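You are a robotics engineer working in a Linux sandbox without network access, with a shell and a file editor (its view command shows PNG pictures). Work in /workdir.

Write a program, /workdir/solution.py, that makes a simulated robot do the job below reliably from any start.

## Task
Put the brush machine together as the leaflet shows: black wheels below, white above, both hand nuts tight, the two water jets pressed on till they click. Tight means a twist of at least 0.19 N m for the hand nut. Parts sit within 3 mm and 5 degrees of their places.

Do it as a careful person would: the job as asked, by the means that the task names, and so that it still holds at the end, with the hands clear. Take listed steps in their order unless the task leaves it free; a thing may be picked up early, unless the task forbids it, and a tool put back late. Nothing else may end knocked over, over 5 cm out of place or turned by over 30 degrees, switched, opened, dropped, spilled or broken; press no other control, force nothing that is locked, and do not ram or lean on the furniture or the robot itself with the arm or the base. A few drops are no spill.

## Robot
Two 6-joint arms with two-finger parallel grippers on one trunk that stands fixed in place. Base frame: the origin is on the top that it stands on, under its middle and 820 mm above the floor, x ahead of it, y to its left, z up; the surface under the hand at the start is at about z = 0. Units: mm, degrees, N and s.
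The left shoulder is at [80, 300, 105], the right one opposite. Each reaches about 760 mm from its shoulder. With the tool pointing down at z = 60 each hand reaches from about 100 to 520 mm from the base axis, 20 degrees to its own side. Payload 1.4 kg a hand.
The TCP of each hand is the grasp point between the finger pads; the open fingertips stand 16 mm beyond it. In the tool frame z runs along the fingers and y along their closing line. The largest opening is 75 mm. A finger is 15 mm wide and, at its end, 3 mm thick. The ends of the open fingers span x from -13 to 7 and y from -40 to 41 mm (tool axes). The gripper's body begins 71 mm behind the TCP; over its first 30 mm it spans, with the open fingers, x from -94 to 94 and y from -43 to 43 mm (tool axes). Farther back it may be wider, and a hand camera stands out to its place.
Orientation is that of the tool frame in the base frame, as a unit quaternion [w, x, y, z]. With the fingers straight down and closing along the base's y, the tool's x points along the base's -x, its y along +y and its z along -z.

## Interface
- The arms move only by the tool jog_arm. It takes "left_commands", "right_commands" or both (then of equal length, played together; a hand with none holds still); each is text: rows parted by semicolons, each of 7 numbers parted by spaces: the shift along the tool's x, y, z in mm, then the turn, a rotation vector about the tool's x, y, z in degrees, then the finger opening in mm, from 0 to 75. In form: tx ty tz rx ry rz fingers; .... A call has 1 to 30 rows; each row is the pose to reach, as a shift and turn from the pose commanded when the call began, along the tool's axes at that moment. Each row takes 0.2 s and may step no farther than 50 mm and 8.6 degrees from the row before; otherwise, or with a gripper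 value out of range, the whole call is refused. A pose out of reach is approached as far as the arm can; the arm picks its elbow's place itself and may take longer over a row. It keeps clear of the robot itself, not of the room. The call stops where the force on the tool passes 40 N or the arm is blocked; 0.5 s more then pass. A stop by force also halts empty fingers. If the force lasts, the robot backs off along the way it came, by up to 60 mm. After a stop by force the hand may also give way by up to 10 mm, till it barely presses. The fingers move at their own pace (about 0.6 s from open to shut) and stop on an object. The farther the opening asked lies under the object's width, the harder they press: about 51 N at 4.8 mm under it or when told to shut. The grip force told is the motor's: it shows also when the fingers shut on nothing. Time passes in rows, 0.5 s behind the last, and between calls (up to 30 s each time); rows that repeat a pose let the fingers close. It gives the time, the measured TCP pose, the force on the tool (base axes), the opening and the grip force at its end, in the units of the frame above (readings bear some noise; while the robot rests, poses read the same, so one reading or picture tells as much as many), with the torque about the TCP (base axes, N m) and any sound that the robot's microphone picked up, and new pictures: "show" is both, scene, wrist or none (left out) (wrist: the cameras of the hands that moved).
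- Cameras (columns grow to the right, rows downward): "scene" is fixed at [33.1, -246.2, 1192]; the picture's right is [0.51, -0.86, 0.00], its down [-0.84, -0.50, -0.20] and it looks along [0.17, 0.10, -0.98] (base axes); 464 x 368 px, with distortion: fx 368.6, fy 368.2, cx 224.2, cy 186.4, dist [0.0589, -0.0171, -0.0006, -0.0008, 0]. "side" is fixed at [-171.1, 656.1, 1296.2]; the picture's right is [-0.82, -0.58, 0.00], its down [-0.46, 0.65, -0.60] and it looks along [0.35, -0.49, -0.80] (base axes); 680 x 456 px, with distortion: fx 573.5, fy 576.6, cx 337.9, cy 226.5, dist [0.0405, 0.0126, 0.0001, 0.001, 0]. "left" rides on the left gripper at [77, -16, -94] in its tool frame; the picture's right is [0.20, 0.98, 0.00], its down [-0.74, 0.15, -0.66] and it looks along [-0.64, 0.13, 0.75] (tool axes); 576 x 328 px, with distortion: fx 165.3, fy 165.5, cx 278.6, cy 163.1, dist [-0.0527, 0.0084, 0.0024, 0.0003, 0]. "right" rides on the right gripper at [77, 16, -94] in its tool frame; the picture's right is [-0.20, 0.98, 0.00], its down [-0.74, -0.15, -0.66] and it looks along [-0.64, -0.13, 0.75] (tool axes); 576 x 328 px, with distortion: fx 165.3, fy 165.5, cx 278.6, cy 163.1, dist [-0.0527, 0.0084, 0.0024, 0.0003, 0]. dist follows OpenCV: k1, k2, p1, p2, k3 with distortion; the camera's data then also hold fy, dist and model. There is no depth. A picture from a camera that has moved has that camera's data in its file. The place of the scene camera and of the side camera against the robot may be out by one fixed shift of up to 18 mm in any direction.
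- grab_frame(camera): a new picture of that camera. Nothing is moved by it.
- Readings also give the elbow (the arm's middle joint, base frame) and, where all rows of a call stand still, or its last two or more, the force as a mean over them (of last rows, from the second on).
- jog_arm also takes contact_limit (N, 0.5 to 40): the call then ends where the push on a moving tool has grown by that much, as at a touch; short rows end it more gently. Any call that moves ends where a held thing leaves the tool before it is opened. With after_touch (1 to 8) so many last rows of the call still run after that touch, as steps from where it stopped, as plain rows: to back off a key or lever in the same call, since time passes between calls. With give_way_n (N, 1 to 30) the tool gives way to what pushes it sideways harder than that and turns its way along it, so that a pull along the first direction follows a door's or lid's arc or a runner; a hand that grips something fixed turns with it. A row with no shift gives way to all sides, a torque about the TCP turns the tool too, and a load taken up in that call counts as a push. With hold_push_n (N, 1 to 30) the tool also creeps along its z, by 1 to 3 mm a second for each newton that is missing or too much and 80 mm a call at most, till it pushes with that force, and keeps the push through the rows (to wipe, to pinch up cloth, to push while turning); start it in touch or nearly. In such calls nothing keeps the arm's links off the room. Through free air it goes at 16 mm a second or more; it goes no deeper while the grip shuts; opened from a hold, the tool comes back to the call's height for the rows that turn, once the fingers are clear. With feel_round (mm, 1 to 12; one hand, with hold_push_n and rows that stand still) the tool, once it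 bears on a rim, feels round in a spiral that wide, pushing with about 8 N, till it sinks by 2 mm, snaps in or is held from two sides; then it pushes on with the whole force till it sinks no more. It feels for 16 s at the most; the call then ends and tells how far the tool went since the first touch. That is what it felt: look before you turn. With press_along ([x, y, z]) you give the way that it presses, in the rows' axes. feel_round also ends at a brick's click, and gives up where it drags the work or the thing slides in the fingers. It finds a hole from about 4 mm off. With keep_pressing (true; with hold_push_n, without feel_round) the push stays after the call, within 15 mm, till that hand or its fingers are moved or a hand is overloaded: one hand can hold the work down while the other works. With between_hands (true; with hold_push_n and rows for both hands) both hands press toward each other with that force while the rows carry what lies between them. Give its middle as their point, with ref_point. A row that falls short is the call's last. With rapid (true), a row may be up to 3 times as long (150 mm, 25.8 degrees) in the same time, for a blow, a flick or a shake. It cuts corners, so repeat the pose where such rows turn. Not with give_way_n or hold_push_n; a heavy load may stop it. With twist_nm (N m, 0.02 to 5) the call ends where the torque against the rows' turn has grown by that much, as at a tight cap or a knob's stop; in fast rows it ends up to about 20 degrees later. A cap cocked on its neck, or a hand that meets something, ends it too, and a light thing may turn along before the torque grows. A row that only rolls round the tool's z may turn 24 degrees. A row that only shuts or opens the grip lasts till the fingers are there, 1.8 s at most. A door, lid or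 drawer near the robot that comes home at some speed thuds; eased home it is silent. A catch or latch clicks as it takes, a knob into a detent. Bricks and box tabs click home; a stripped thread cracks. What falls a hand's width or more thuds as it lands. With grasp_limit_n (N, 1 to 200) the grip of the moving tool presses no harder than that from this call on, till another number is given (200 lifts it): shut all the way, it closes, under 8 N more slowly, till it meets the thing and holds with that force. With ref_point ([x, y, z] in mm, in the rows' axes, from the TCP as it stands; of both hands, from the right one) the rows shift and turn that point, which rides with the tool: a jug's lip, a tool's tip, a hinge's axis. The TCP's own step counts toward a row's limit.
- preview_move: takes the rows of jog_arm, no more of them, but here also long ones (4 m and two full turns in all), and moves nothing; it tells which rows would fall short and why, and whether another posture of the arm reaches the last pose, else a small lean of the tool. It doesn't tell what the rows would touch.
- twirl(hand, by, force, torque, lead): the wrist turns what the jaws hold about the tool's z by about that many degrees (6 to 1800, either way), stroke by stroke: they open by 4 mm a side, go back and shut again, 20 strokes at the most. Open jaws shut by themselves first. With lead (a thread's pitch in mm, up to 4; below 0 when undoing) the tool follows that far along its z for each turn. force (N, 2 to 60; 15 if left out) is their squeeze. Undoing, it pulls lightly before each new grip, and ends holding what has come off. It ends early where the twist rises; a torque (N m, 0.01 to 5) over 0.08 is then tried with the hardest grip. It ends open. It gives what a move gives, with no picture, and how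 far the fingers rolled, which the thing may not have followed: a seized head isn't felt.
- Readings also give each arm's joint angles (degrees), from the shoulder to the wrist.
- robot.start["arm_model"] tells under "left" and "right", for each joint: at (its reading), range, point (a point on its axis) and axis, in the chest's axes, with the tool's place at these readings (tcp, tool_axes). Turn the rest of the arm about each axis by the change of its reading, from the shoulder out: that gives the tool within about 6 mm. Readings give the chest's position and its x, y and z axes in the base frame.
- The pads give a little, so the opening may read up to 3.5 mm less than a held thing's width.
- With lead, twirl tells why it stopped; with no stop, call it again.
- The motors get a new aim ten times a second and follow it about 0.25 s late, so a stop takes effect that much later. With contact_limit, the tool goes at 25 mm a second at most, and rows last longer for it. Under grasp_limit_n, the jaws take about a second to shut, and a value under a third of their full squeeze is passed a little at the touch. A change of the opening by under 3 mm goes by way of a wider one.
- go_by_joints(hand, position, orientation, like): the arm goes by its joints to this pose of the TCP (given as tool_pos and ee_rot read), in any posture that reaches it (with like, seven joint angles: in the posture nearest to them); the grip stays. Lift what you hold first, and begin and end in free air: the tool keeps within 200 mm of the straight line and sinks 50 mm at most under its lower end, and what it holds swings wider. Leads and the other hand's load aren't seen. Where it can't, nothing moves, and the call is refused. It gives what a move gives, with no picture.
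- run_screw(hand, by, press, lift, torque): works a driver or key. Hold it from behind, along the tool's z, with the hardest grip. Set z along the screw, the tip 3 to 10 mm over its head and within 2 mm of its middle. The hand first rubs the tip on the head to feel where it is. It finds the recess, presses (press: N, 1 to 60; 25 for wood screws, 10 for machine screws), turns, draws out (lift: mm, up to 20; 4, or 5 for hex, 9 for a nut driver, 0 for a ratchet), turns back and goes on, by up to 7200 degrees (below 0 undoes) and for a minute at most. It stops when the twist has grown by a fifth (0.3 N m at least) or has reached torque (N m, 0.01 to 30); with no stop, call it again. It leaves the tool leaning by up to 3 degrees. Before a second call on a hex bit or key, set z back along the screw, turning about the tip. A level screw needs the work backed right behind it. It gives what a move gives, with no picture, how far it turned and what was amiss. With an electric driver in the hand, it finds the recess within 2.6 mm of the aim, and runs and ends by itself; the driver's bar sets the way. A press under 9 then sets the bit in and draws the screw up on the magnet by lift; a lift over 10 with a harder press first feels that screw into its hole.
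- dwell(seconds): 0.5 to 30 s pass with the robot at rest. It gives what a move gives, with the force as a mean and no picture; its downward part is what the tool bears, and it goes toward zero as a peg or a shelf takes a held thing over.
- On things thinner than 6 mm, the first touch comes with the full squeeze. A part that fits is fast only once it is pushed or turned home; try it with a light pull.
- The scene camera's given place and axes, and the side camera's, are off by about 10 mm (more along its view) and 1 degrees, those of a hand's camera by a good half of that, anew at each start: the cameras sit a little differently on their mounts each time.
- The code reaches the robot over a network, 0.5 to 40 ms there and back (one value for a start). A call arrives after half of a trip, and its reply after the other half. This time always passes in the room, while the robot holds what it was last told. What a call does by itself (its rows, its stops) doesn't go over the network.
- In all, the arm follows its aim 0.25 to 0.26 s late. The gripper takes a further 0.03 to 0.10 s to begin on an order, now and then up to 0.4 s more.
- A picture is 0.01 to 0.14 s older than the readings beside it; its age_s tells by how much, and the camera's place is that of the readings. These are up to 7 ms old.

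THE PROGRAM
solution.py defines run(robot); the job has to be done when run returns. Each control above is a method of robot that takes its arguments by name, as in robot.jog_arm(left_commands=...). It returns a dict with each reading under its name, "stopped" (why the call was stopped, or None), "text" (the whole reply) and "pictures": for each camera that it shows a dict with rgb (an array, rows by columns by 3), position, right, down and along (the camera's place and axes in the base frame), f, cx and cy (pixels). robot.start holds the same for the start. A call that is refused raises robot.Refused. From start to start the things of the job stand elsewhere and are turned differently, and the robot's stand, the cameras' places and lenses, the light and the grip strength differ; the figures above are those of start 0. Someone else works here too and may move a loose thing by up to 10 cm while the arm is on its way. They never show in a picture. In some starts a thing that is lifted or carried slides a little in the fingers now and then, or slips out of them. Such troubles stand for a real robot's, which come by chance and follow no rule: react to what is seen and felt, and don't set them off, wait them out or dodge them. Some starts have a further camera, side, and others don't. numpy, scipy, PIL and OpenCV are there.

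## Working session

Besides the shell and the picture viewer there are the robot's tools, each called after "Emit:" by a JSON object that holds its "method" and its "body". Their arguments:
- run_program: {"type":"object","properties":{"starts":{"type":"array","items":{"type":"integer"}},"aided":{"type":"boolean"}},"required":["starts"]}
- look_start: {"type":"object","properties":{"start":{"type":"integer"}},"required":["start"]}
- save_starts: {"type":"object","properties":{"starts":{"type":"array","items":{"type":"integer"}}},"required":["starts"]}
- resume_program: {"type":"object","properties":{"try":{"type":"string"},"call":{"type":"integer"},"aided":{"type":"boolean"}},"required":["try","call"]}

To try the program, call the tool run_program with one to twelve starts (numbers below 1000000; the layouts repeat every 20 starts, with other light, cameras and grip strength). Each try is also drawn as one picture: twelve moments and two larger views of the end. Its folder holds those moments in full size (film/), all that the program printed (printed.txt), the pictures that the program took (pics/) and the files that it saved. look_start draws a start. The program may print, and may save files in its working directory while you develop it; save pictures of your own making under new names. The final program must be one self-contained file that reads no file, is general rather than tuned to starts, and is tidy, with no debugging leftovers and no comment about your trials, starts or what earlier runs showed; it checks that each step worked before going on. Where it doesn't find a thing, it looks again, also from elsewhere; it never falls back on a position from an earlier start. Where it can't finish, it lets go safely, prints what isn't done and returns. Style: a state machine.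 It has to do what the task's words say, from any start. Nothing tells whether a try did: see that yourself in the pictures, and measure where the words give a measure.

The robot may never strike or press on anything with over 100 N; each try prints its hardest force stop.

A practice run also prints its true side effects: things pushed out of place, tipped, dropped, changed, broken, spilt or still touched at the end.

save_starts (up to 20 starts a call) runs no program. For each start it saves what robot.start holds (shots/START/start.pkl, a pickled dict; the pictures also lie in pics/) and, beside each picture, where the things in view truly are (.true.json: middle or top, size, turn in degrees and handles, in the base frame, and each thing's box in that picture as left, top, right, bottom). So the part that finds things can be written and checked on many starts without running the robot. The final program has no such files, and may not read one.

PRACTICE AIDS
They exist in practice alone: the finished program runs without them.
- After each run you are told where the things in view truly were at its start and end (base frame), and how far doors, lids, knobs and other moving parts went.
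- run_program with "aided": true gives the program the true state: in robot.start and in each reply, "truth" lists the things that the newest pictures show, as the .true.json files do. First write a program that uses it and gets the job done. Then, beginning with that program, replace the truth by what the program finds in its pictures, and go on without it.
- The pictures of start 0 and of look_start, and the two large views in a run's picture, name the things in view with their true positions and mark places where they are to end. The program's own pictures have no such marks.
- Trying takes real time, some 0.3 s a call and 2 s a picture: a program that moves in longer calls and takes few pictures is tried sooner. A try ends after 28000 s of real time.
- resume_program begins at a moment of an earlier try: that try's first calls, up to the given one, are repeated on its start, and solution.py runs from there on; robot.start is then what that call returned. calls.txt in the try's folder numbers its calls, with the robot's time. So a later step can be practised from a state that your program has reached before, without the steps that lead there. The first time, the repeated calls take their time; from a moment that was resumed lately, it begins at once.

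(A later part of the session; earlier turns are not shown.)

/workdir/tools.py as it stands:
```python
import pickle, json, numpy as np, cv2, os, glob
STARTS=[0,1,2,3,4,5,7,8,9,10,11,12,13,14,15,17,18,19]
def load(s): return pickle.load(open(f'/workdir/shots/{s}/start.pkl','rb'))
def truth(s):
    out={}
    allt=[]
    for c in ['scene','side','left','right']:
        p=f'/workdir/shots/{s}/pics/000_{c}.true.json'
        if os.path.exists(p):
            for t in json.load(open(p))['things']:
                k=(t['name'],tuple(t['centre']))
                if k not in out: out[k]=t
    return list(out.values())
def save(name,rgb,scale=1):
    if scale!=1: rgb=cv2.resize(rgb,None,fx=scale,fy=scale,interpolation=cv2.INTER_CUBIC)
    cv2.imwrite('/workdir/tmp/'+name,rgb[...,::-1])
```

View /workdir/tmp/a.png

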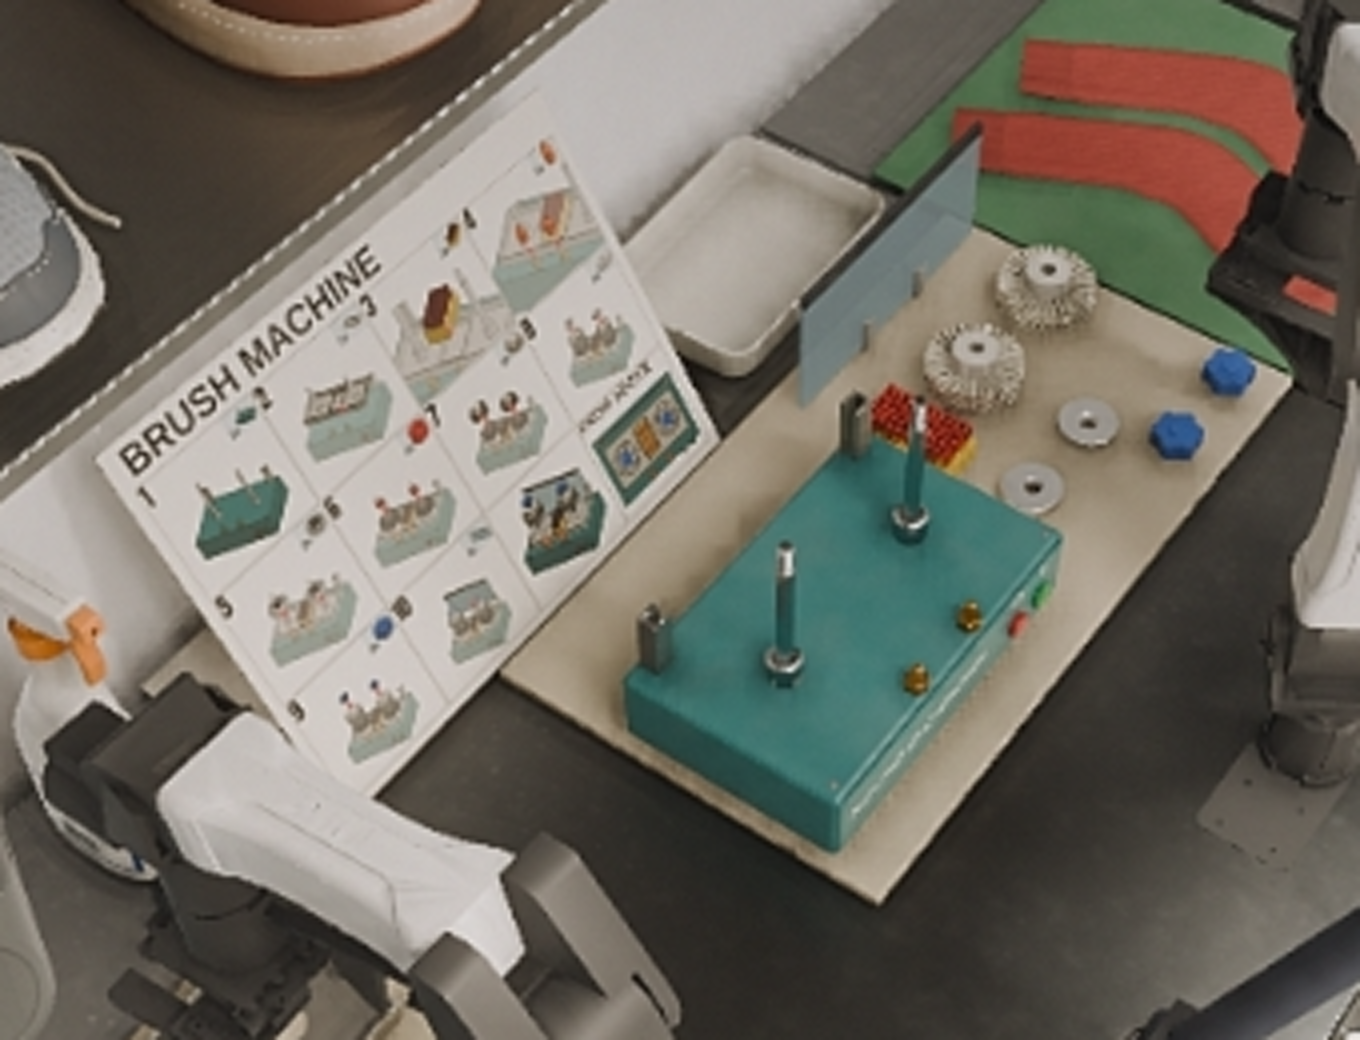

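View /workdir/tmp/b.png

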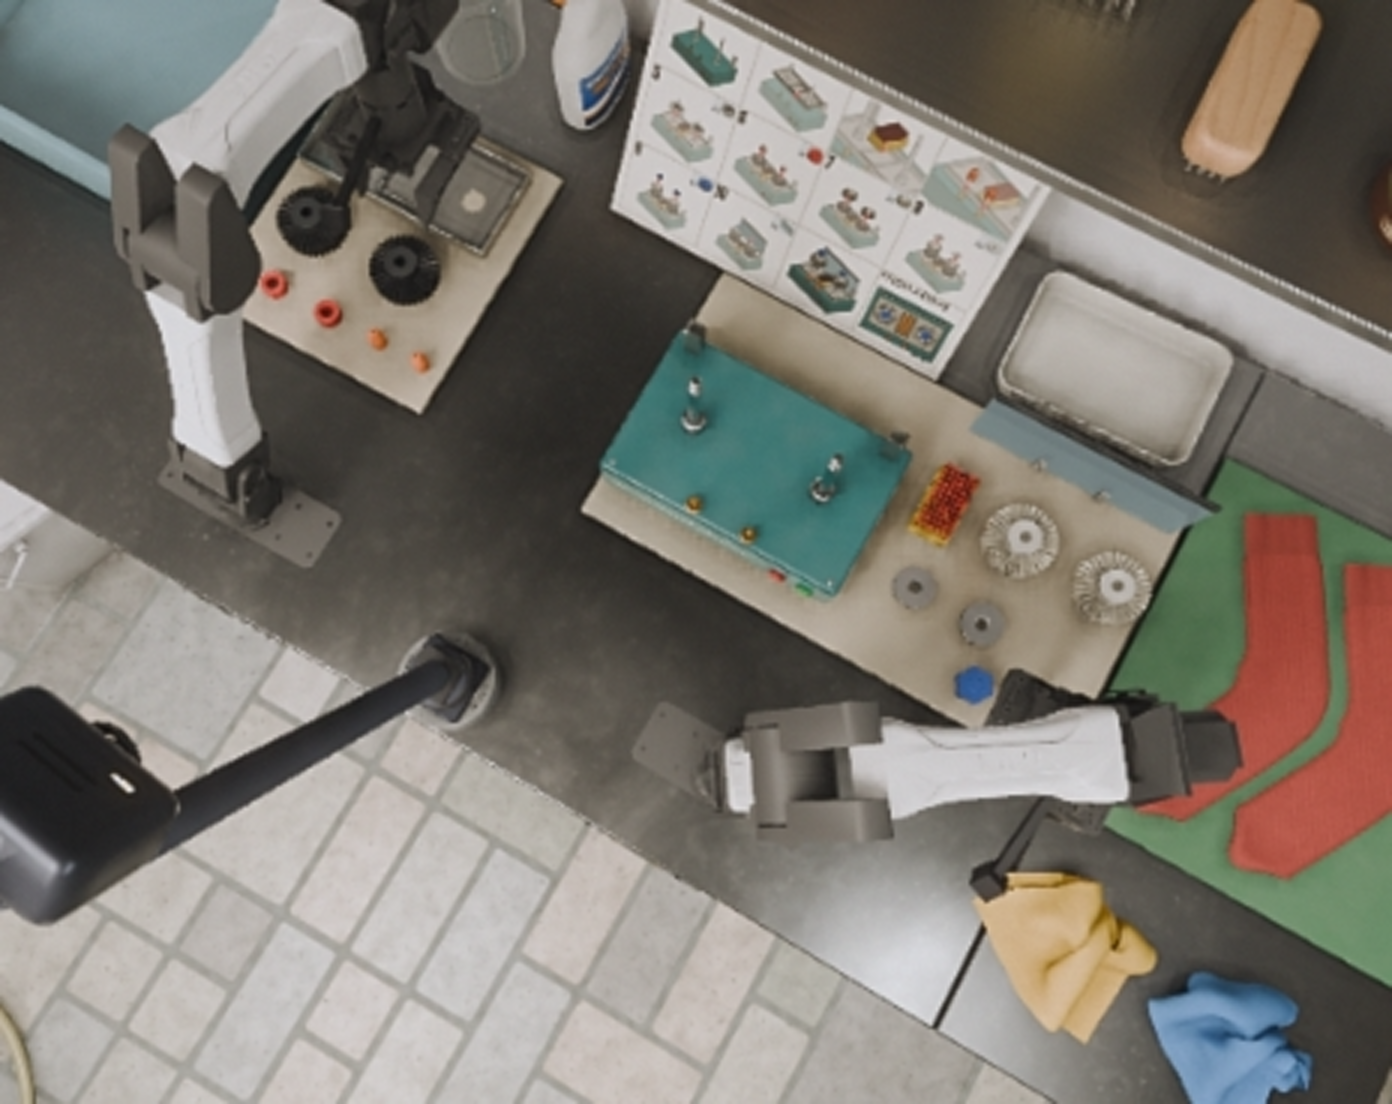

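```bash
cd /workdir; python3 -c "
from tools import *
for s in STARTS:
    T=truth(s)
    g=lambda n:[(t['centre'][:2],t['yaw']) for t in T if t['name']==n]
    print(s,len(T),'base',g('brush machine base'),'pan',g('splash pan'),'guard',g('splash guard'),'sole',g('sole brush'),'nut',g('hand nut'),'jet',g('water jet'))
ims=[load(s)['pictures']['scene']['rgb'] for s in STARTS]
save('a.png',np.vstack([np.hstack(ims[i*3:i*3+3]) for i in range(3)]))
save('b.png',np.vstack([np.hstack(ims[i*3:i*3+3]) for i in range(3,6)]))
"
```

```text
0 16 base [([354.0, -166.0], -90.0)] pan [([478.0, 343.0], -89.0)] guard [([519.0, -466.0], -90.0)] sole [([424.0, -361.0], -90.0)] nut [([267.0, -476.0], -90.0), ([267.0, -556.0], -90.0)] jet [([282.0, 270.0], -89.0), ([283.0, 215.0], -89.0)]
1 16 base [([354.0, -166.0], -90.0)] pan [([470.0, 346.0], -87.0)] guard [([519.0, -466.0], -90.0)] sole [([424.0, -361.0], -90.0)] nut [([267.0, -476.0], -90.0), ([267.0, -556.0], -90.0)] jet [([277.0, 265.0], -87.0), ([280.0, 210.0], -87.0)]
2 16 base [([354.0, -166.0], -90.0)] pan [([449.0, 336.0], -89.0)] guard [([519.0, -466.0], -90.0)] sole [([424.0, -361.0], -90.0)] nut [([267.0, -476.0], -90.0), ([267.0, -556.0], -90.0)] jet [([253.0, 262.0], -89.0), ([254.0, 207.0], -89.0)]
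3 16 base [([354.0, -166.0], -90.0)] pan [([430.0, 329.0], -86.0)] guard [([519.0, -466.0], -90.0)] sole [([424.0, -361.0], -90.0)] nut [([267.0, -476.0], -90.0), ([267.0, -556.0], -90.0)] jet [([238.0, 245.0], -86.0), ([242.0, 191.0], -86.0)]
4 16 base [([354.0, -166.0], -90.0)] pan [([443.0, 335.0], -90.0)] guard [([519.0, -466.0], -90.0)] sole [([424.0, -361.0], -90.0)] nut [([267.0, -476.0], -90.0), ([267.0, -556.0], -90.0)] jet [([245.0, 266.0], -90.0), ([245.0, 211.0], -90.0)]
5 16 base [([354.0, -166.0], -90.0)] pan [([463.0, 325.0], -88.0)] guard [([519.0, -466.0], -90.0)] sole [([424.0, -361.0], -90.0)] nut [([267.0, -476.0], -90.0), ([267.0, -556.0], -90.0)] jet [([269.0, 247.0], -88.0), ([271.0, 192.0], -88.0)]
7 16 base [([356.0, -170.0], -92.0)] pan [([456.0, 341.0], -87.0)] guard [([519.0, -467.0], -90.0)] sole [([424.0, -362.0], -90.0)] nut [([267.0, -477.0], -90.0), ([267.0, -557.0], -90.0)] jet [([263.0, 260.0], -87.0), ([266.0, 205.0], -87.0)]
8 16 base [([354.0, -166.0], -90.0)] pan [([480.0, 327.0], -90.0)] guard [([519.0, -466.0], -90.0)] sole [([424.0, -361.0], -90.0)] nut [([267.0, -476.0], -90.0), ([267.0, -556.0], -90.0)] jet [([283.0, 258.0], -90.0), ([283.0, 203.0], -90.0)]
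9 16 base [([354.0, -166.0], -90.0)] pan [([439.0, 337.0], -90.0)] guard [([519.0, -466.0], -90.0)] sole [([424.0, -361.0], -90.0)] nut [([267.0, -476.0], -90.0), ([267.0, -556.0], -90.0)] jet [([242.0, 266.0], -90.0), ([242.0, 211.0], -90.0)]
10 16 base [([354.0, -166.0], -90.0)] pan [([473.0, 339.0], -93.0)] guard [([519.0, -466.0], -90.0)] sole [([424.0, -361.0], -90.0)] nut [([267.0, -476.0], -90.0), ([267.0, -556.0], -90.0)] jet [([273.0, 280.0], -93.0), ([270.0, 225.0], -93.0)]
11 16 base [([354.0, -166.0], -90.0)] pan [([470.0, 325.0], -90.0)] guard [([519.0, -466.0], -90.0)] sole [([424.0, -361.0], -90.0)] nut [([267.0, -476.0], -90.0), ([267.0, -556.0], -90.0)] jet [([273.0, 255.0], -90.0), ([273.0, 200.0], -90.0)]
12 16 base [([354.0, -166.0], -90.0)] pan [([442.0, 332.0], -90.0)] guard [([519.0, -466.0], -90.0)] sole [([424.0, -361.0], -90.0)] nut [([267.0, -476.0], -90.0), ([267.0, -556.0], -90.0)] jet [([245.0, 263.0], -90.0), ([245.0, 208.0], -90.0)]
13 16 base [([354.0, -166.0], -90.0)] pan [([428.0, 326.0], -93.0)] guard [([519.0, -466.0], -90.0)] sole [([424.0, -361.0], -90.0)] nut [([267.0, -476.0], -90.0), ([267.0, -556.0], -90.0)] jet [([228.0, 266.0], -93.0), ([225.0, 211.0], -93.0)]
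14 16 base [([354.0, -166.0], -90.0)] pan [([440.0, 339.0], -82.0)] guard [([519.0, -466.0], -90.0)] sole [([424.0, -361.0], -90.0)] nut [([267.0, -476.0], -90.0), ([267.0, -556.0], -90.0)] jet [([255.0, 242.0], -82.0), ([263.0, 187.0], -82.0)]
15 16 base [([354.0, -166.0], -90.0)] pan [([456.0, 330.0], -92.0)] guard [([519.0, -466.0], -90.0)] sole [([424.0, -361.0], -90.0)] nut [([267.0, -476.0], -90.0), ([267.0, -556.0], -90.0)] jet [([257.0, 267.0], -92.0), ([254.0, 212.0], -92.0)]
17 16 base [([354.0, -166.0], -90.0)] pan [([459.0, 319.0], -90.0)] guard [([519.0, -466.0], -90.0)] sole [([424.0, -361.0], -90.0)] nut [([267.0, -476.0], -90.0), ([267.0, -556.0], -90.0)] jet [([261.0, 250.0], -90.0), ([261.0, 195.0], -90.0)]
18 16 base [([354.0, -168.0], -91.0)] pan [([456.0, 333.0], -94.0)] guard [([519.0, -467.0], -90.0)] sole [([424.0, -362.0], -90.0)] nut [([267.0, -477.0], -90.0), ([267.0, -557.0], -90.0)] jet [([255.0, 275.0], -94.0), ([252.0, 220.0], -94.0)]
19 16 base [([354.0, -166.0], -90.0)] pan [([464.0, 340.0], -86.0)] guard [([519.0, -466.0], -90.0)] sole [([424.0, -361.0], -90.0)] nut [([267.0, -476.0], -90.0), ([267.0, -556.0], -90.0)] jet [([272.0, 257.0], -86.0), ([275.0, 202.0], -86.0)]
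```

View /workdir/tmp/a.png

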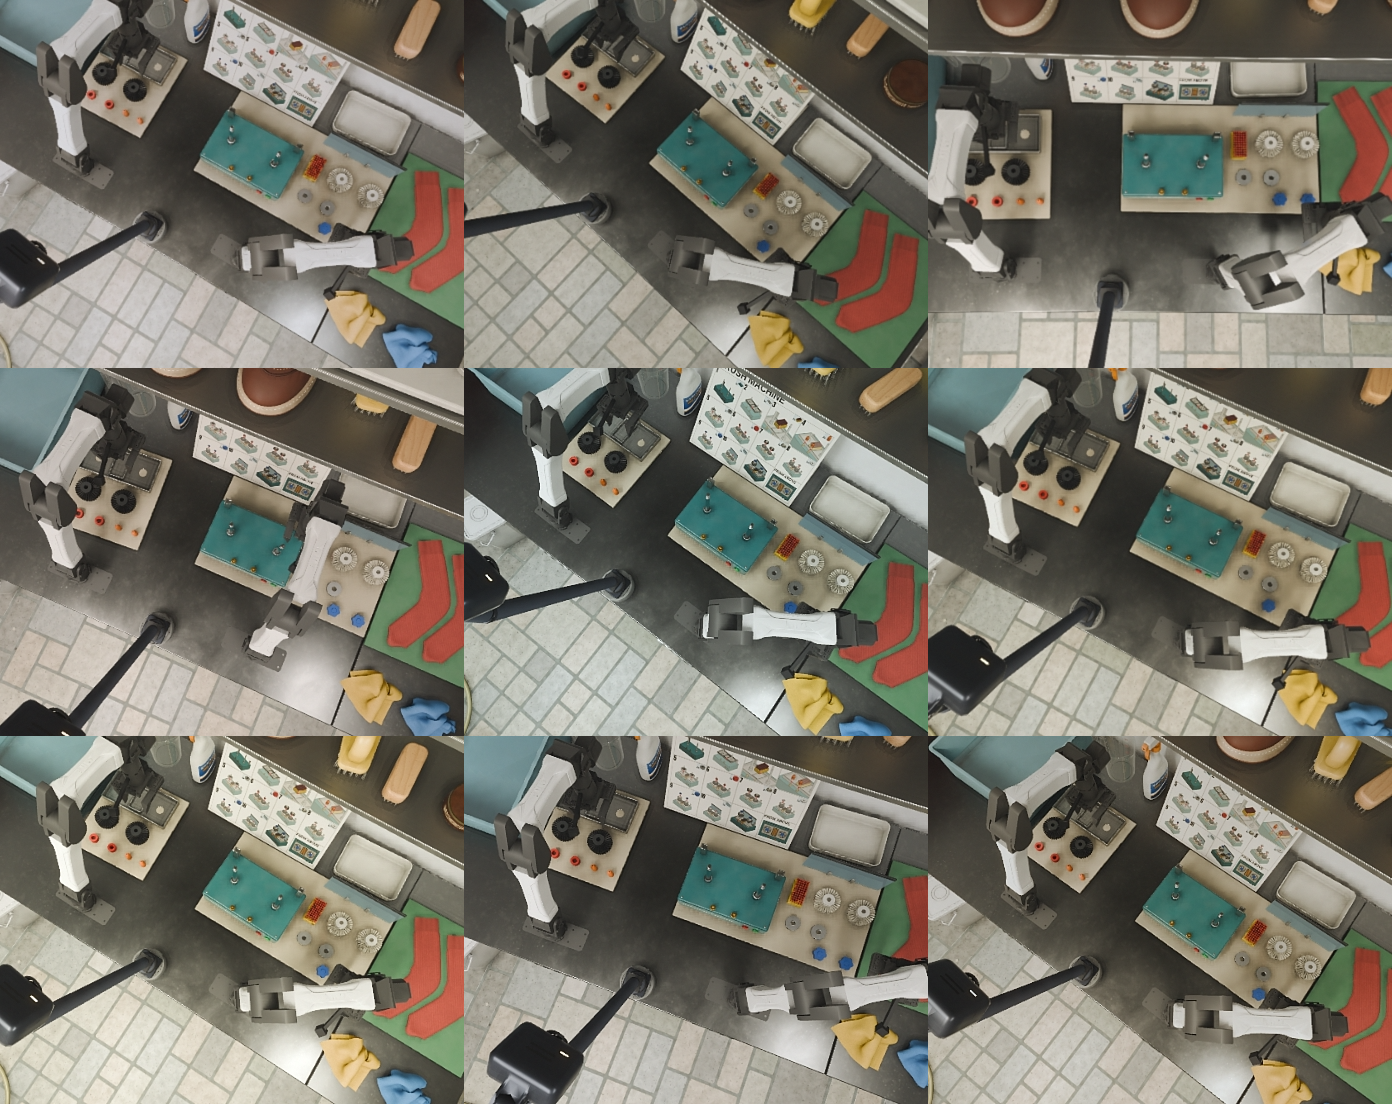

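View /workdir/tmp/b.png

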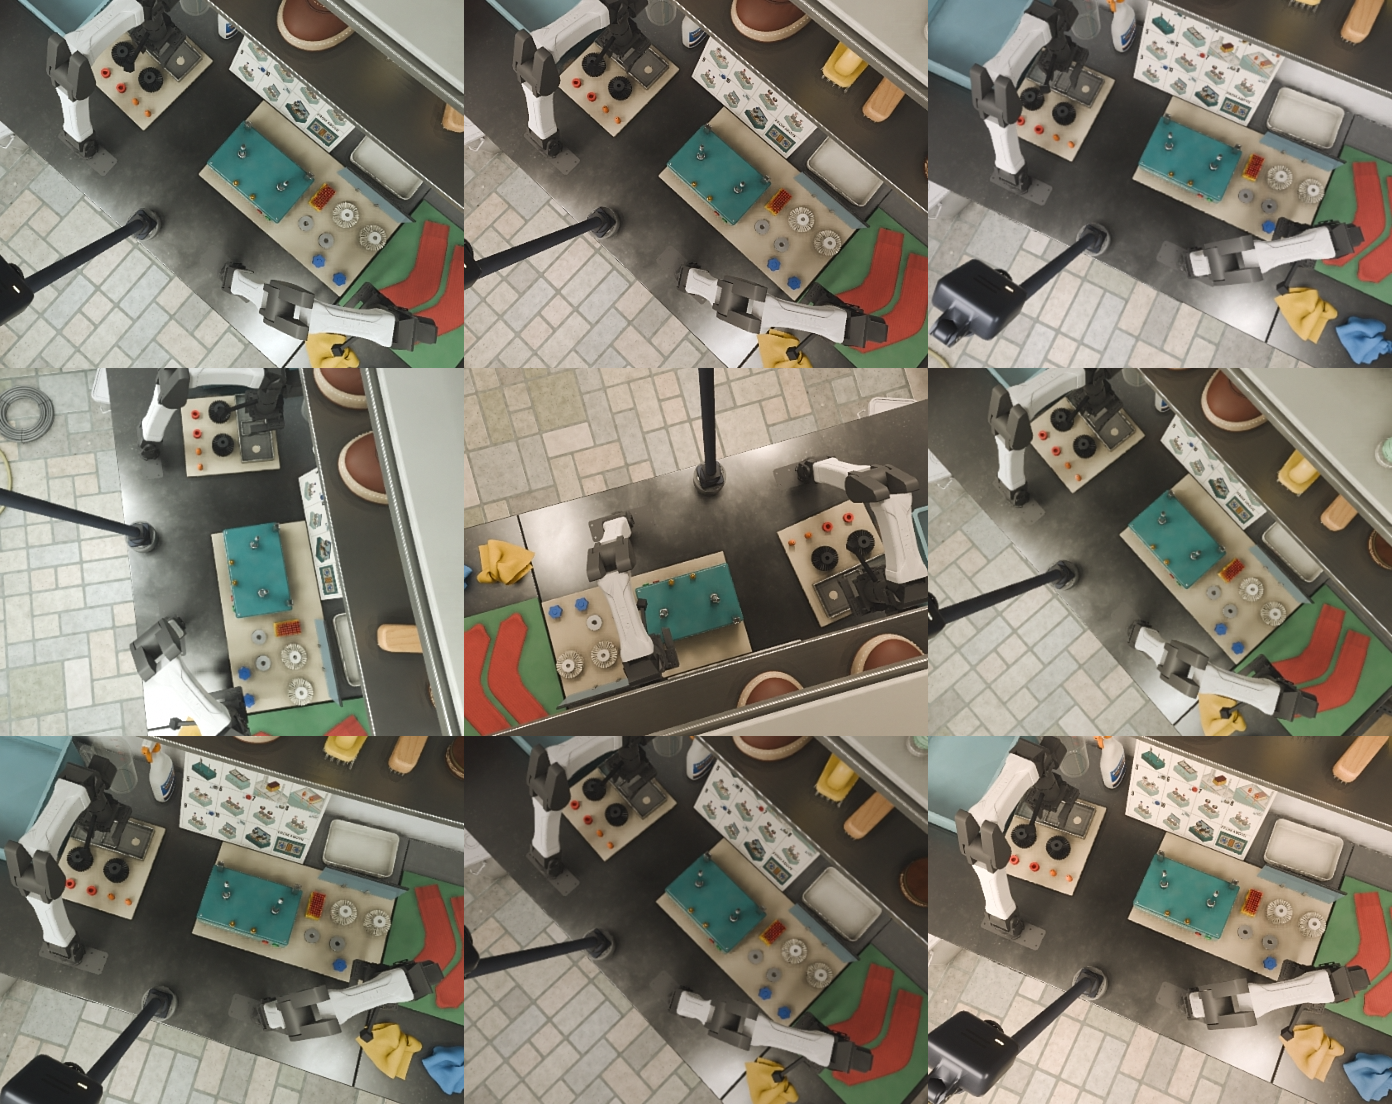

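```bash
cd /workdir; cat > kin.py <<'EOF'
import numpy as np
from scipy.spatial.transform import Rotation as Rot
def rv(v): return Rot.from_rotvec(v).as_matrix()
def vr(R): return Rot.from_matrix(R).as_rotvec()
def q2R(q): return Rot.from_quat([q[1],q[2],q[3],q[0]]).as_matrix()
def R2q(R):
    x,y,z,w=Rot.from_matrix(R).as_quat(); return [w,x,y,z]
DOWN=np.diag([-1.,1,-1])
def Rz(a): return rv([0,0,np.radians(a)])
def Ry(a): return rv([0,np.radians(a),0])
def Rx(a): return rv([np.radians(a),0,0])
def tool(yaw=0,pitch=0,roll=0): return Rz(yaw)@Ry(-pitch)@DOWN@Rz(roll)
class Kin:
    def __init__(s,start,side):
        m=start['arm_model'][side]; k=[0,1,3,4,5,6]
        c=np.array(start['chest position'])
        s.at=np.array(m['at'])[k]; s.rng=np.array(m['range'])[k]
        s.pt=np.array(m['point'])[k]+c; s.ax=np.array(m['axis'])[k]; s.ax/=np.linalg.norm(s.ax,axis=1)[:,None]
        s.tcp=np.array(m['tcp'])+c; s.R=Rot.from_matrix(np.array(m['tool_axes']).T).as_matrix()
    def fk(s,q,full=False):
        R=np.eye(3); t=np.zeros(3); P=[];A=[]
        for i in range(6):
            P.append(R@s.pt[i]+t); A.append(R@s.ax[i])
            Ri=rv(s.ax[i]*np.radians(q[i]-s.at[i]))
            t=R@(s.pt[i]-Ri@s.pt[i])+t; R=R@Ri
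        if full: return R@s.tcp+t,R@s.R,np.array(P),np.array(A)
        return R@s.tcp+t,R@s.R
    def ik(s,p,R,q=None):
        q=s.at.copy() if q is None else np.array(q,float)
        for it in range(60):
            pp,RR,P,A=s.fk(q,True)
            e=np.r_[p-pp,200*vr(R@RR.T)]
            if np.linalg.norm(e)<.02: break
            J=np.vstack([np.cross(A,pp-P).T,200*A.T])
            dq=np.degrees(np.linalg.solve(J.T@J+25*np.eye(6),J.T@e))
            q+=dq*min(1,20/np.abs(dq).max())
        margin=min((q-s.rng[:,0]).min(),(s.rng[:,1]-q).min())
        return q,(margin if np.linalg.norm(e)<.5 else -99)
EOF
python3 -c "
from tools import *; from kin import *
np.set_printoptions(precision=1,suppress=True,linewidth=200)
d=load(0); K=Kin(d,'right'); KL=Kin(d,'left')
for xy in [(360,-96),(360,-236)]:
  az=np.degrees(np.arctan2(xy[1]+300,xy[0]-60))
  for z in [100,150,200,230,260]:
    print(xy,z,[(pt,round(K.ik(np.r_[xy,z],tool(az,pt))[1])) for pt in [0,5,10,15,20,30,45,60,90]])
print('left')
for xy in [(360,-96),(360,-166),(360,-236)]:
  az=np.degrees(np.arctan2(xy[1]-300,xy[0]-60))
  for z in [100,150,200,230,260]:
    print(xy,z,[(pt,round(KL.ik(np.r_[xy,z],tool(az,pt))[1])) for pt in [0,10,20,30,45,60,75,90]])
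d=load(2); save('a.png',d['pictures']['scene']['rgb'],3)
ims=[load(s)['pictures']['side']['rgb'] for s in [1,2,4,10]]
save('b.png',np.vstack([np.hstack(ims[i*2:i*2+2]) for i in range(2)]))
"
```

```text
(360, -96) 100 [(0, 10), (5, 17), (10, 24), (15, 30), (20, 37), (30, 51), (45, 48), (60, 31), (90, 6)]
(360, -96) 150 [(0, -3), (5, 5), (10, 12), (15, 19), (20, 26), (30, 39), (45, 58), (60, 41), (90, 12)]
(360, -96) 200 [(0, -21), (5, -10), (10, -2), (15, 6), (20, 13), (30, 28), (45, 49), (60, 52), (90, 20)]
(360, -96) 230 [(0, -99), (5, -99), (10, -13), (15, -3), (20, 5), (30, 20), (45, 42), (60, 59), (90, 26)]
(360, -96) 260 [(0, -99), (5, -99), (10, -99), (15, -18), (20, -5), (30, 12), (45, 35), (60, 57), (90, 33)]
(360, -236) 100 [(0, 16), (5, 21), (10, 27), (15, 32), (20, 38), (30, 50), (45, 38), (60, 23), (90, -6)]
(360, -236) 150 [(0, 4), (5, 10), (10, 15), (15, 21), (20, 27), (30, 38), (45, 49), (60, 33), (90, 4)]
(360, -236) 200 [(0, -9), (5, -3), (10, 3), (15, 9), (20, 15), (30, 27), (45, 45), (60, 45), (90, 14)]
(360, -236) 230 [(0, -18), (5, -11), (10, -5), (15, 2), (20, 8), (30, 20), (45, 39), (60, 52), (90, 21)]
(360, -236) 260 [(0, -35), (5, -23), (10, -15), (15, -7), (20, 0), (30, 13), (45, 32), (60, 52), (90, 28)]
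left
(360, -96) 100 [(0, -99), (10, -99), (20, 20), (30, 41), (45, 69), (60, 60), (75, 46), (90, 19)]
(360, -96) 150 [(0, -99), (10, -99), (20, -99), (30, 29), (45, 58), (60, 68), (75, 51), (90, 32)]
(360, -96) 200 [(0, -99), (10, -99), (20, -99), (30, 10), (45, 46), (60, 74), (75, 59), (90, 45)]
(360, -96) 230 [(0, -99), (10, -99), (20, -99), (30, -99), (45, 38), (60, 67), (75, 65), (90, 50)]
(360, -96) 260 [(0, -99), (10, -99), (20, -99), (30, -99), (45, 29), (60, 60), (75, 71), (90, 55)]
(360, -166) 100 [(0, -99), (10, -99), (20, -99), (30, 28), (45, 62), (60, 76), (75, 55), (90, 25)]
(360, -166) 150 [(0, -99), (10, -99), (20, -99), (30, -99), (45, 51), (60, 81), (75, 66), (90, 36)]
(360, -166) 200 [(0, -99), (10, -99), (20, -99), (30, -99), (45, 37), (60, 70), (75, 73), (90, 47)]
(360, -166) 230 [(0, -99), (10, -99), (20, -99), (30, -99), (45, 24), (60, 63), (75, 79), (90, 54)]
(360, -166) 260 [(0, -99), (10, -99), (20, -99), (30, -99), (45, -99), (60, 55), (75, 85), (90, 60)]
(360, -236) 100 [(0, -99), (10, -99), (20, -99), (30, -99), (45, 44), (60, 77), (75, 61), (90, 33)]
(360, -236) 150 [(0, -99), (10, -99), (20, -99), (30, -99), (45, -99), (60, 68), (75, 71), (90, 42)]
(360, -236) 200 [(0, -99), (10, -99), (20, -99), (30, -99), (45, -99), (60, 55), (75, 82), (90, 52)]
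(360, -236) 230 [(0, -99), (10, -99), (20, -99), (30, -99), (45, -99), (60, 43), (75, 76), (90, 58)]
(360, -236) 260 [(0, -99), (10, -99), (20, -99), (30, -99), (45, -99), (60, 21), (75, 68), (90, 64)]
```

View /workdir/tmp/b.png

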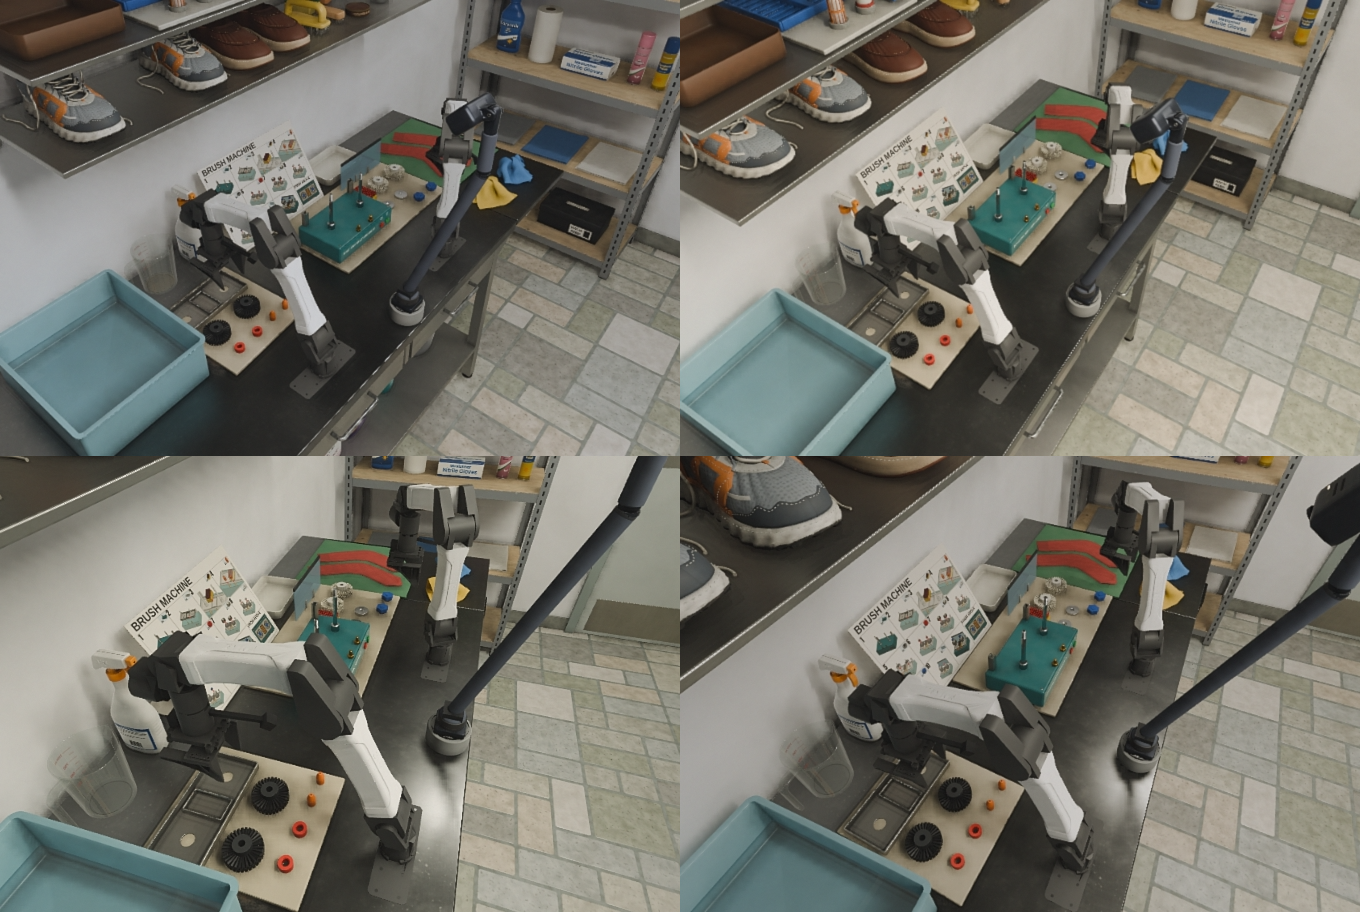

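```bash
cd /workdir; cat >> tools.py <<'EOF'
def camK(c): return np.array([[c['f'],0,c['cx']],[0,c['fy'],c['cy']],[0,0,1.]])
def camR(c): return np.array([c['right'],c['down'],c['along']],float).T
def ray(c,uv):
    x=cv2.undistortPoints(np.array([[uv]],float),camK(c),np.array(c['dist'],float))[0,0]
    d=camR(c)@np.r_[x,1]; return np.array(c['position'],float),d/np.linalg.norm(d)
def tri(*obs):
    A=np.zeros((3,3));b=np.zeros(3)
    for c,uv in obs:
        o,d=ray(c,uv); M=np.eye(3)-np.outer(d,d); A+=M;b+=M@o
    return np.linalg.solve(A,b)
def onz(c,uv,z):
    o,d=ray(c,uv); return o+d*(z-o[2])/d[2]
EOF
python3 -c "
from tools import *
np.set_printoptions(precision=0,suppress=True)
P=load(0)['pictures']; sc,sd=P['scene'],P['side']
a=lambda u,v:(sc,((u-1)/3,(v-1)/3)); b=lambda u,v:(sd,(140+(u-1.5)/4,60+(v-1.5)/4))
for n,p,q in [('leaf BR',(938,378),(720,440)),('leaf finished',(822,278),(560,520)),('leaf 1',(705,55),(240,515)),('shaftL top',(695,380),(786,545)),('shaftR top',(836,458),(920,400)),('shaftL bot',(693,420),(784,662)),('shaftR bot',(823,488),(910,520)),('nipL',(695,502),(917,678)),('nipR',(749,534),(970,612)),('postL',(693,332),(654,612)),('postR',(900,438),(854,400)),('cornerFL',(604,465),(838,800)),('cornerFR',(832,594),(1060,535)),('board FL',(583,512),(880,902)),('nut',(974,685),(1177,433)),('guard top L',(992,400),(800,308)),('guard top R',(1220,508),(980,125))]:
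    print(n,tri(a(*p),b(*q)))
print(onz(*a(612,208),0), onz(*a(450,680),20), 'bottle',onz(*a(590,110),0),'cup',onz(*a(480,50),0),'binedge',onz(*a(110,190),100),onz(*a(245,230),100))
"
```

```text
leaf BR [ 563. -274.   18.]
leaf finished [ 579. -110.   69.]
leaf 1 [660.  88. 206.]
shaftL top [358. -77. 224.]
shaftR top [ 358. -225.  224.]
shaftL bot [359. -76. 106.]
shaftR bot [ 362. -226.  103.]
nipL [ 286. -121.   97.]
nipR [ 285. -185.  100.]
postL [429. -35. 147.]
postR [ 436. -268.  140.]
cornerFL [276. -18.  87.]
cornerFR [ 276. -288.   85.]
board FL [236. -11.  13.]
nut [ 277. -463.   33.]
guard top L [ 523. -328.  129.]
guard top R [ 528. -569.  132.]
[572. 154.   0.] [11. 14. 20.] bottle [666. 241.   0.] cup [666. 395.   0.] binedge [270. 586. 100.] [305. 440. 100.]
```

```bash
cd /workdir; cat > dev.py <<'EOF'
import pickle, time
np.set_printoptions(precision=1,suppress=True,linewidth=200)
class Dev:
    def __init__(s,robot):
        s.r=robot; s.last=robot.start; s.log=[]
        s.K={h:Kin(robot.start,h) for h in ('left','right')}
        s.cmd={h:s.pose(h) for h in ('left','right')}
        s.grip={h:75. for h in ('left','right')}
        s.n=0
    def pose(s,h): return np.array(s.last[h+'_tool_pos'],float),q2R(s.last[h+'_ee_rot'])
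    def q(s,h): return np.array(s.last[h+'_joint angles'])[[0,1,3,4,5,6]]
    def rec(s,tag,r,show=False):
        s.n+=1
        s.last={**s.last,**r}
        s.log.append(dict(tag=tag,cmd={h:(c[0].copy(),c[1].copy()) for h,c in s.cmd.items()},**{k:v for k,v in s.last.items() if k not in('pictures','arm_model','truth')},pictures=r.get('pictures'),truth=r.get('truth')))
        if show: print(tag,r['text'])
        return r
    def err(s,h):
        p,R=s.pose(h); return np.r_[p-s.cmd[h][0],np.degrees(vr(R@s.cmd[h][1].T))]
    def joints(s,h,p,R):
        r=s.r.go_by_joints(hand=h,position=[float(x) for x in p],orientation=[float(x) for x in R2q(R)])
        s.cmd[h]=(np.array(p,float),R); return s.rec('joints',r)
    def move(s,h,p=None,R=None,grip=None,step=40,astep=7,hold=0,tag='move',verbose=False,**kw):
        p0,R0=s.cmd[h]; p=p0 if p is None else np.array(p,float); R=R0 if R is None else R
        if grip is not None: s.grip[h]=grip
        dp=R0.T@(p-p0); w=np.degrees(vr(R0.T@R))
        n=int(max(1,np.ceil(np.linalg.norm(dp)/step),np.ceil(np.linalg.norm(w)/astep))); n=min(n,30-hold)
        fr=[(i+1)/n for i in range(n)]+[1]*hold
        rows='; '.join(' '.join('%.3f'%x for x in np.r_[dp*f,w*f,s.grip[h]]) for f in fr)
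        r=s.r.jog_arm(**{h+'_commands':rows},**kw)
        s.cmd[h]=(p,R); s.rec(tag,r,verbose or bool(r['stopped']))
        print(s.n,tag,h,'t',r['clock'],'at',s.pose(h)[0],'err',s.err(h),'F',np.array(r[h+'_ft_force']),'T',r[h+'_wrist_torque'],'w',r[h+'_grip_width'],r[h+'_finger_force'],'stop',r['stopped'])
        return r
    def snap(s,c,tag='snap'):
        r=s.r.grab_frame(camera=c); s.rec(tag,r); return r
    def dump(s,name='log.pkl'): pickle.dump(dict(start={k:v for k,v in s.r.start.items()},log=s.log),open(name,'wb'))
EOF
cat > exp1.py <<'EOF'
def run(robot):
    D=Dev(robot)
    try:
        h='right'
        D.move(h,D.cmd[h][0]+[0,0,40],verbose=True)
        r=D.snap('right'); print(r['text'])
        def view(h,p,yaw,pitch,tag):
            R=tool(yaw,pitch); q,m=D.K[h].ik(np.array(p,float),R,D.q(h)); print(tag,q,m)
            if m<0: return
            D.move(h,p,R,tag=tag,show='wrist',hold=1)
        view(h,[270,-516,110],-30,0,'nuts_hi')
        view(h,[267,-476,62],-30,0,'nut_lo')
        view(h,[331,-456,62],-20,0,'disc_lo')
        view(h,[331,-440,110],-20,15,'disc_hi')
        view(h,[429,-449,85],-10,15,'white_lo')
        view(h,[424,-385,95],0,15,'sole_lo')
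        view(h,[420,-466,170],0,30,'guard_hi')
        view(h,[490,-466,170],0,30,'guard_hi2')
        view(h,[400,-400,260],0,35,'up')
        view(h,[360,-236,255],0,25,'shaftR25')
        view(h,[360,-236,250],0,45,'shaftR45')
        view(h,[300,-166,250],10,25,'base25')
        view(h,[360,-96,255],30,30,'shaftL30')
        view(h,[360,-96,255],30,45,'shaftL45')
        view(h,[480,-130,260],10,45,'up2')
        view(h,[560,-180,190],0,40,'leaf_r_hi')
        view(h,[540,-180,120],0,25,'leaf_r_lo')
        view(h,[540,-70,130],10,30,'leaf_m_lo')
        view(h,[570,-70,200],10,40,'leaf_m_hi')
        view(h,[480,-130,260],10,45,'up2')
        view(h,[280,-166,260],20,25,'up3')
        view(h,[285,-200,150],10,10,'nip')
        view(h,[250,-330,170],0,15,'away')
        h='left'
        view(h,[398,294,150],0,15,'l_up')
        view(h,[470,343,110],0,15,'pan_hi')
        view(h,[470,290,75],0,15,'pan_lo')
        view(h,[366,286,85],0,10,'black_lo')
        view(h,[281,335,65],0,0,'spacer_lo')
        view(h,[282,243,70],0,0,'jet_lo')
        view(h,[282,243,90],0,25,'jet_25')
        view(h,[400,120,150],-20,30,'l_mid')
        view(h,[540,60,130],-10,35,'leaf_l_lo')
        view(h,[570,60,200],-10,45,'leaf_l_hi')
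        view(h,[400,60,200],-45,45,'l_back')
        view(h,[380,-20,190],-60,45,'base_from_left')
    finally: D.dump()
EOF
cat kin.py dev.py exp1.py > solution.py
```

```text
(no output)
```

Emit:
{"method": "run_program", "body": {"starts": [0], "aided": true}}

```text
start 0: the program ran to its end; ended at 49 s after 36 calls; force stops 1, the hardest at 40 N; side effects: none; picture: runs/002_start0/film.png
truly, at the start (base frame, mm): brush machine base middle [354.0, -166.0, 113.0], turned -90.0 degrees; splash pan middle [478.0, 343.0, 21.0], turned -89.0 degrees; sole brush middle [424.0, -361.0, 30.0], turned -90.0 degrees; splash guard middle [519.0, -466.0, 70.0], turned -90.0 degrees; black brush wheel middle [363.0, 406.0, 29.0], turned -89.0 degrees; spacer ring middle [280.0, 405.0, 19.0], turned -89.0 degrees; white brush wheel middle [429.0, -449.0, 29.0], turned -90.0 degrees; clamp disc middle [331.0, -376.0, 17.0], turned -90.0 degrees; black brush wheel middle [366.0, 286.0, 29.0], turned -89.0 degrees; spacer ring middle [281.0, 335.0, 19.0], turned -89.0 degrees; white brush wheel middle [429.0, -554.0, 29.0], turned -90.0 degrees; clamp disc middle [331.0, -456.0, 17.0], turned -90.0 degrees; hand nut middle [267.0, -476.0, 23.0], turned -90.0 degrees; water jet middle [282.0, 270.0, 27.0], turned -89.0 degrees; hand nut middle [267.0, -556.0, 23.0], turned -90.0 degrees; water jet middle [283.0, 215.0, 27.0], turned -89.0 degrees
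truly, at the end (base frame, mm): brush machine base middle [354.0, -167.0, 113.0], turned -90.0 degrees; splash pan middle [478.0, 343.0, 21.0], turned -89.0 degrees; sole brush middle [424.0, -362.0, 30.0], turned -90.0 degrees; splash guard middle [519.0, -467.0, 70.0], turned -90.0 degrees; black brush wheel middle [363.0, 406.0, 29.0], turned -89.0 degrees; spacer ring middle [280.0, 405.0, 19.0], turned -89.0 degrees; white brush wheel middle [429.0, -450.0, 29.0], turned -90.0 degrees; clamp disc middle [331.0, -377.0, 17.0], turned -90.0 degrees; black brush wheel middle [366.0, 286.0, 29.0], turned -89.0 degrees; spacer ring middle [281.0, 335.0, 19.0], turned -89.0 degrees; white brush wheel middle [429.0, -555.0, 29.0], turned -90.0 degrees; clamp disc middle [331.0, -457.0, 17.0], turned -90.0 degrees; hand nut middle [267.0, -477.0, 23.0], turned -90.0 degrees; water jet middle [282.0, 270.0, 27.0], turned -89.0 degrees; hand nut middle [267.0, -557.0, 23.0], turned -90.0 degrees; water jet middle [283.0, 215.0, 27.0], turned -89.0 degrees
07, -0.06] w 75.0 0.0 stop None
l_up [ 1.  10.4 86.8 67.8 90.3  1. ] 20.222042861471905
25 l_up left t 33.4 at [397.7 294.  147.7] err [-0.3  0.  -2.3 -0.6  1.2 -0.1] F [5.3 0.8 2.2] T [-0.06, 0.12, -0.02] w 75.2 0.2 stop None
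pan_hi [-6.  27.2 73.4 64.4 88.5 -5.8] 23.57663902251798
26 pan_hi left t 34.7 at [464.5 339.8 110.8] err [-5.5 -3.2  0.8  0.2  0.7  0.6] F [-7.1 -0.7 -2. ] T [0.0, 0.03, 0.07] w 75.2 0.0 stop None
pan_lo [ 1.4 26.8 82.  56.2 90.4  1.4] 31.80193342206077
27 pan_lo left t 35.9 at [469.3 289.4  80.6] err [-0.7 -0.6  5.6 -0.6  0.1 -1. ] F [1.2 1.1 2. ] T [-0.04, 0.04, -0.06] w 75.2 0.0 stop None
black_lo [  2.5   8.4 103.8  57.8  90.4   2.5] 30.193831310185182
28 black_lo left t 37.2 at [372.4 289.9  83.4] err [ 6.4  3.9 -1.6 -0.5 -0.1 -0.4] F [4.6 1.  2.4] T [-0.06, -0.02, -0.03] w 75.2 0.2 stop None
spacer_lo [ -7.5   0.7 117.7  61.6  90.   -7.5] 26.41564545985335
29 spacer_lo left t 38.5 at [288.8 334.4  64.3] err [ 7.8 -0.6 -0.7 -0.2 -0.3  0.3] F [3.7 0.  1.6] T [0.01, -0.07, 0.06] w 75.2 0.0 stop None
jet_lo [ 12.1   1.5 115.8  62.8  90.   12.1] 25.228896637353444
30 jet_lo left t 39.9 at [280.2 246.2  65.4] err [-1.8  3.2 -4.6 -0.2  0.6 -0.9] F [-2.6  0.8 -2.8] T [-0.03, -0.06, -0.05] w 75.2 0.0 stop None
jet_25 [ 16.6 -22.6 131.4  47.2  96.9  15.1] 40.8449989739267
31 jet_25 left t 41.4 at [280.4 243.4  91. ] err [-1.6  0.4  1.  -0.2  1.1 -0.6] F [4.2 0.9 2.3] T [0.0, 0.07, -0.09] w 75.2 0.1 stop None
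l_mid [28.9  6.9 93.9 49.5 94.5  7.8] 38.49349941860624
32 l_mid left t 43.1 at [399.3 120.5 151.7] err [-0.7  0.5  1.7 -0.6 -0.9  1.2] F [-4.9  3.1 -2.7] T [-0.06, -0.12, 0.1] w 75.2 0.0 stop None
leaf_l_lo [ 28.6  40.5  52.5  53.5 100.5  15.4] 34.549610355940615
33 leaf_l_lo left t 44.7 at [537.5  58.  133.1] err [-2.5 -2.   3.1 -0.7 -0.8 -0.9] F [-6.8  4.6 -4.5] T [-0.04, -0.07, -0.04] w 75.2 0.1 stop None
leaf_l_hi [ 27.9  43.   36.4  57.  102.6  12.9] 30.995053932645405
34 leaf_l_hi left t 45.8 at [569.1  53.7 213.3] err [-0.9 -6.3 13.3 -1.9 -1.4 -0.4] F [-9.9  4.7 -5.1] T [-0.12, -0.04, -0.01] w 75.2 0.0 stop None
l_back [32.7  2.1 94.3 39.3 81.3 -8.8] 48.66063072186318
35 l_back left t 47.7 at [401.4  63.4 197.6] err [ 1.4  3.4 -2.4  0.7  1.   1.5] F [ 4.2 -1.7  2.9] T [0.09, 0.08, 0.05] w 75.2 0.1 stop None
base_from_left [ 41.5  10.5  87.   39.   77.  -13.3] 48.95559642469321
36 base_from_left left t 49.1 at [377.1 -12.3 187.6] err [-2.9  7.7 -2.4  0.6  0.8  1.1] F [-4.5  4.4 -2.7] T [0.09, 0.06, 0.07] w 75.2 0.1 stop None
```

```bash
cd /workdir; ls -t | head
```

```text
runs
solution.py
exp1.py
dev.py
tools.py
kin.py
tmp
shots
pics
start0
```

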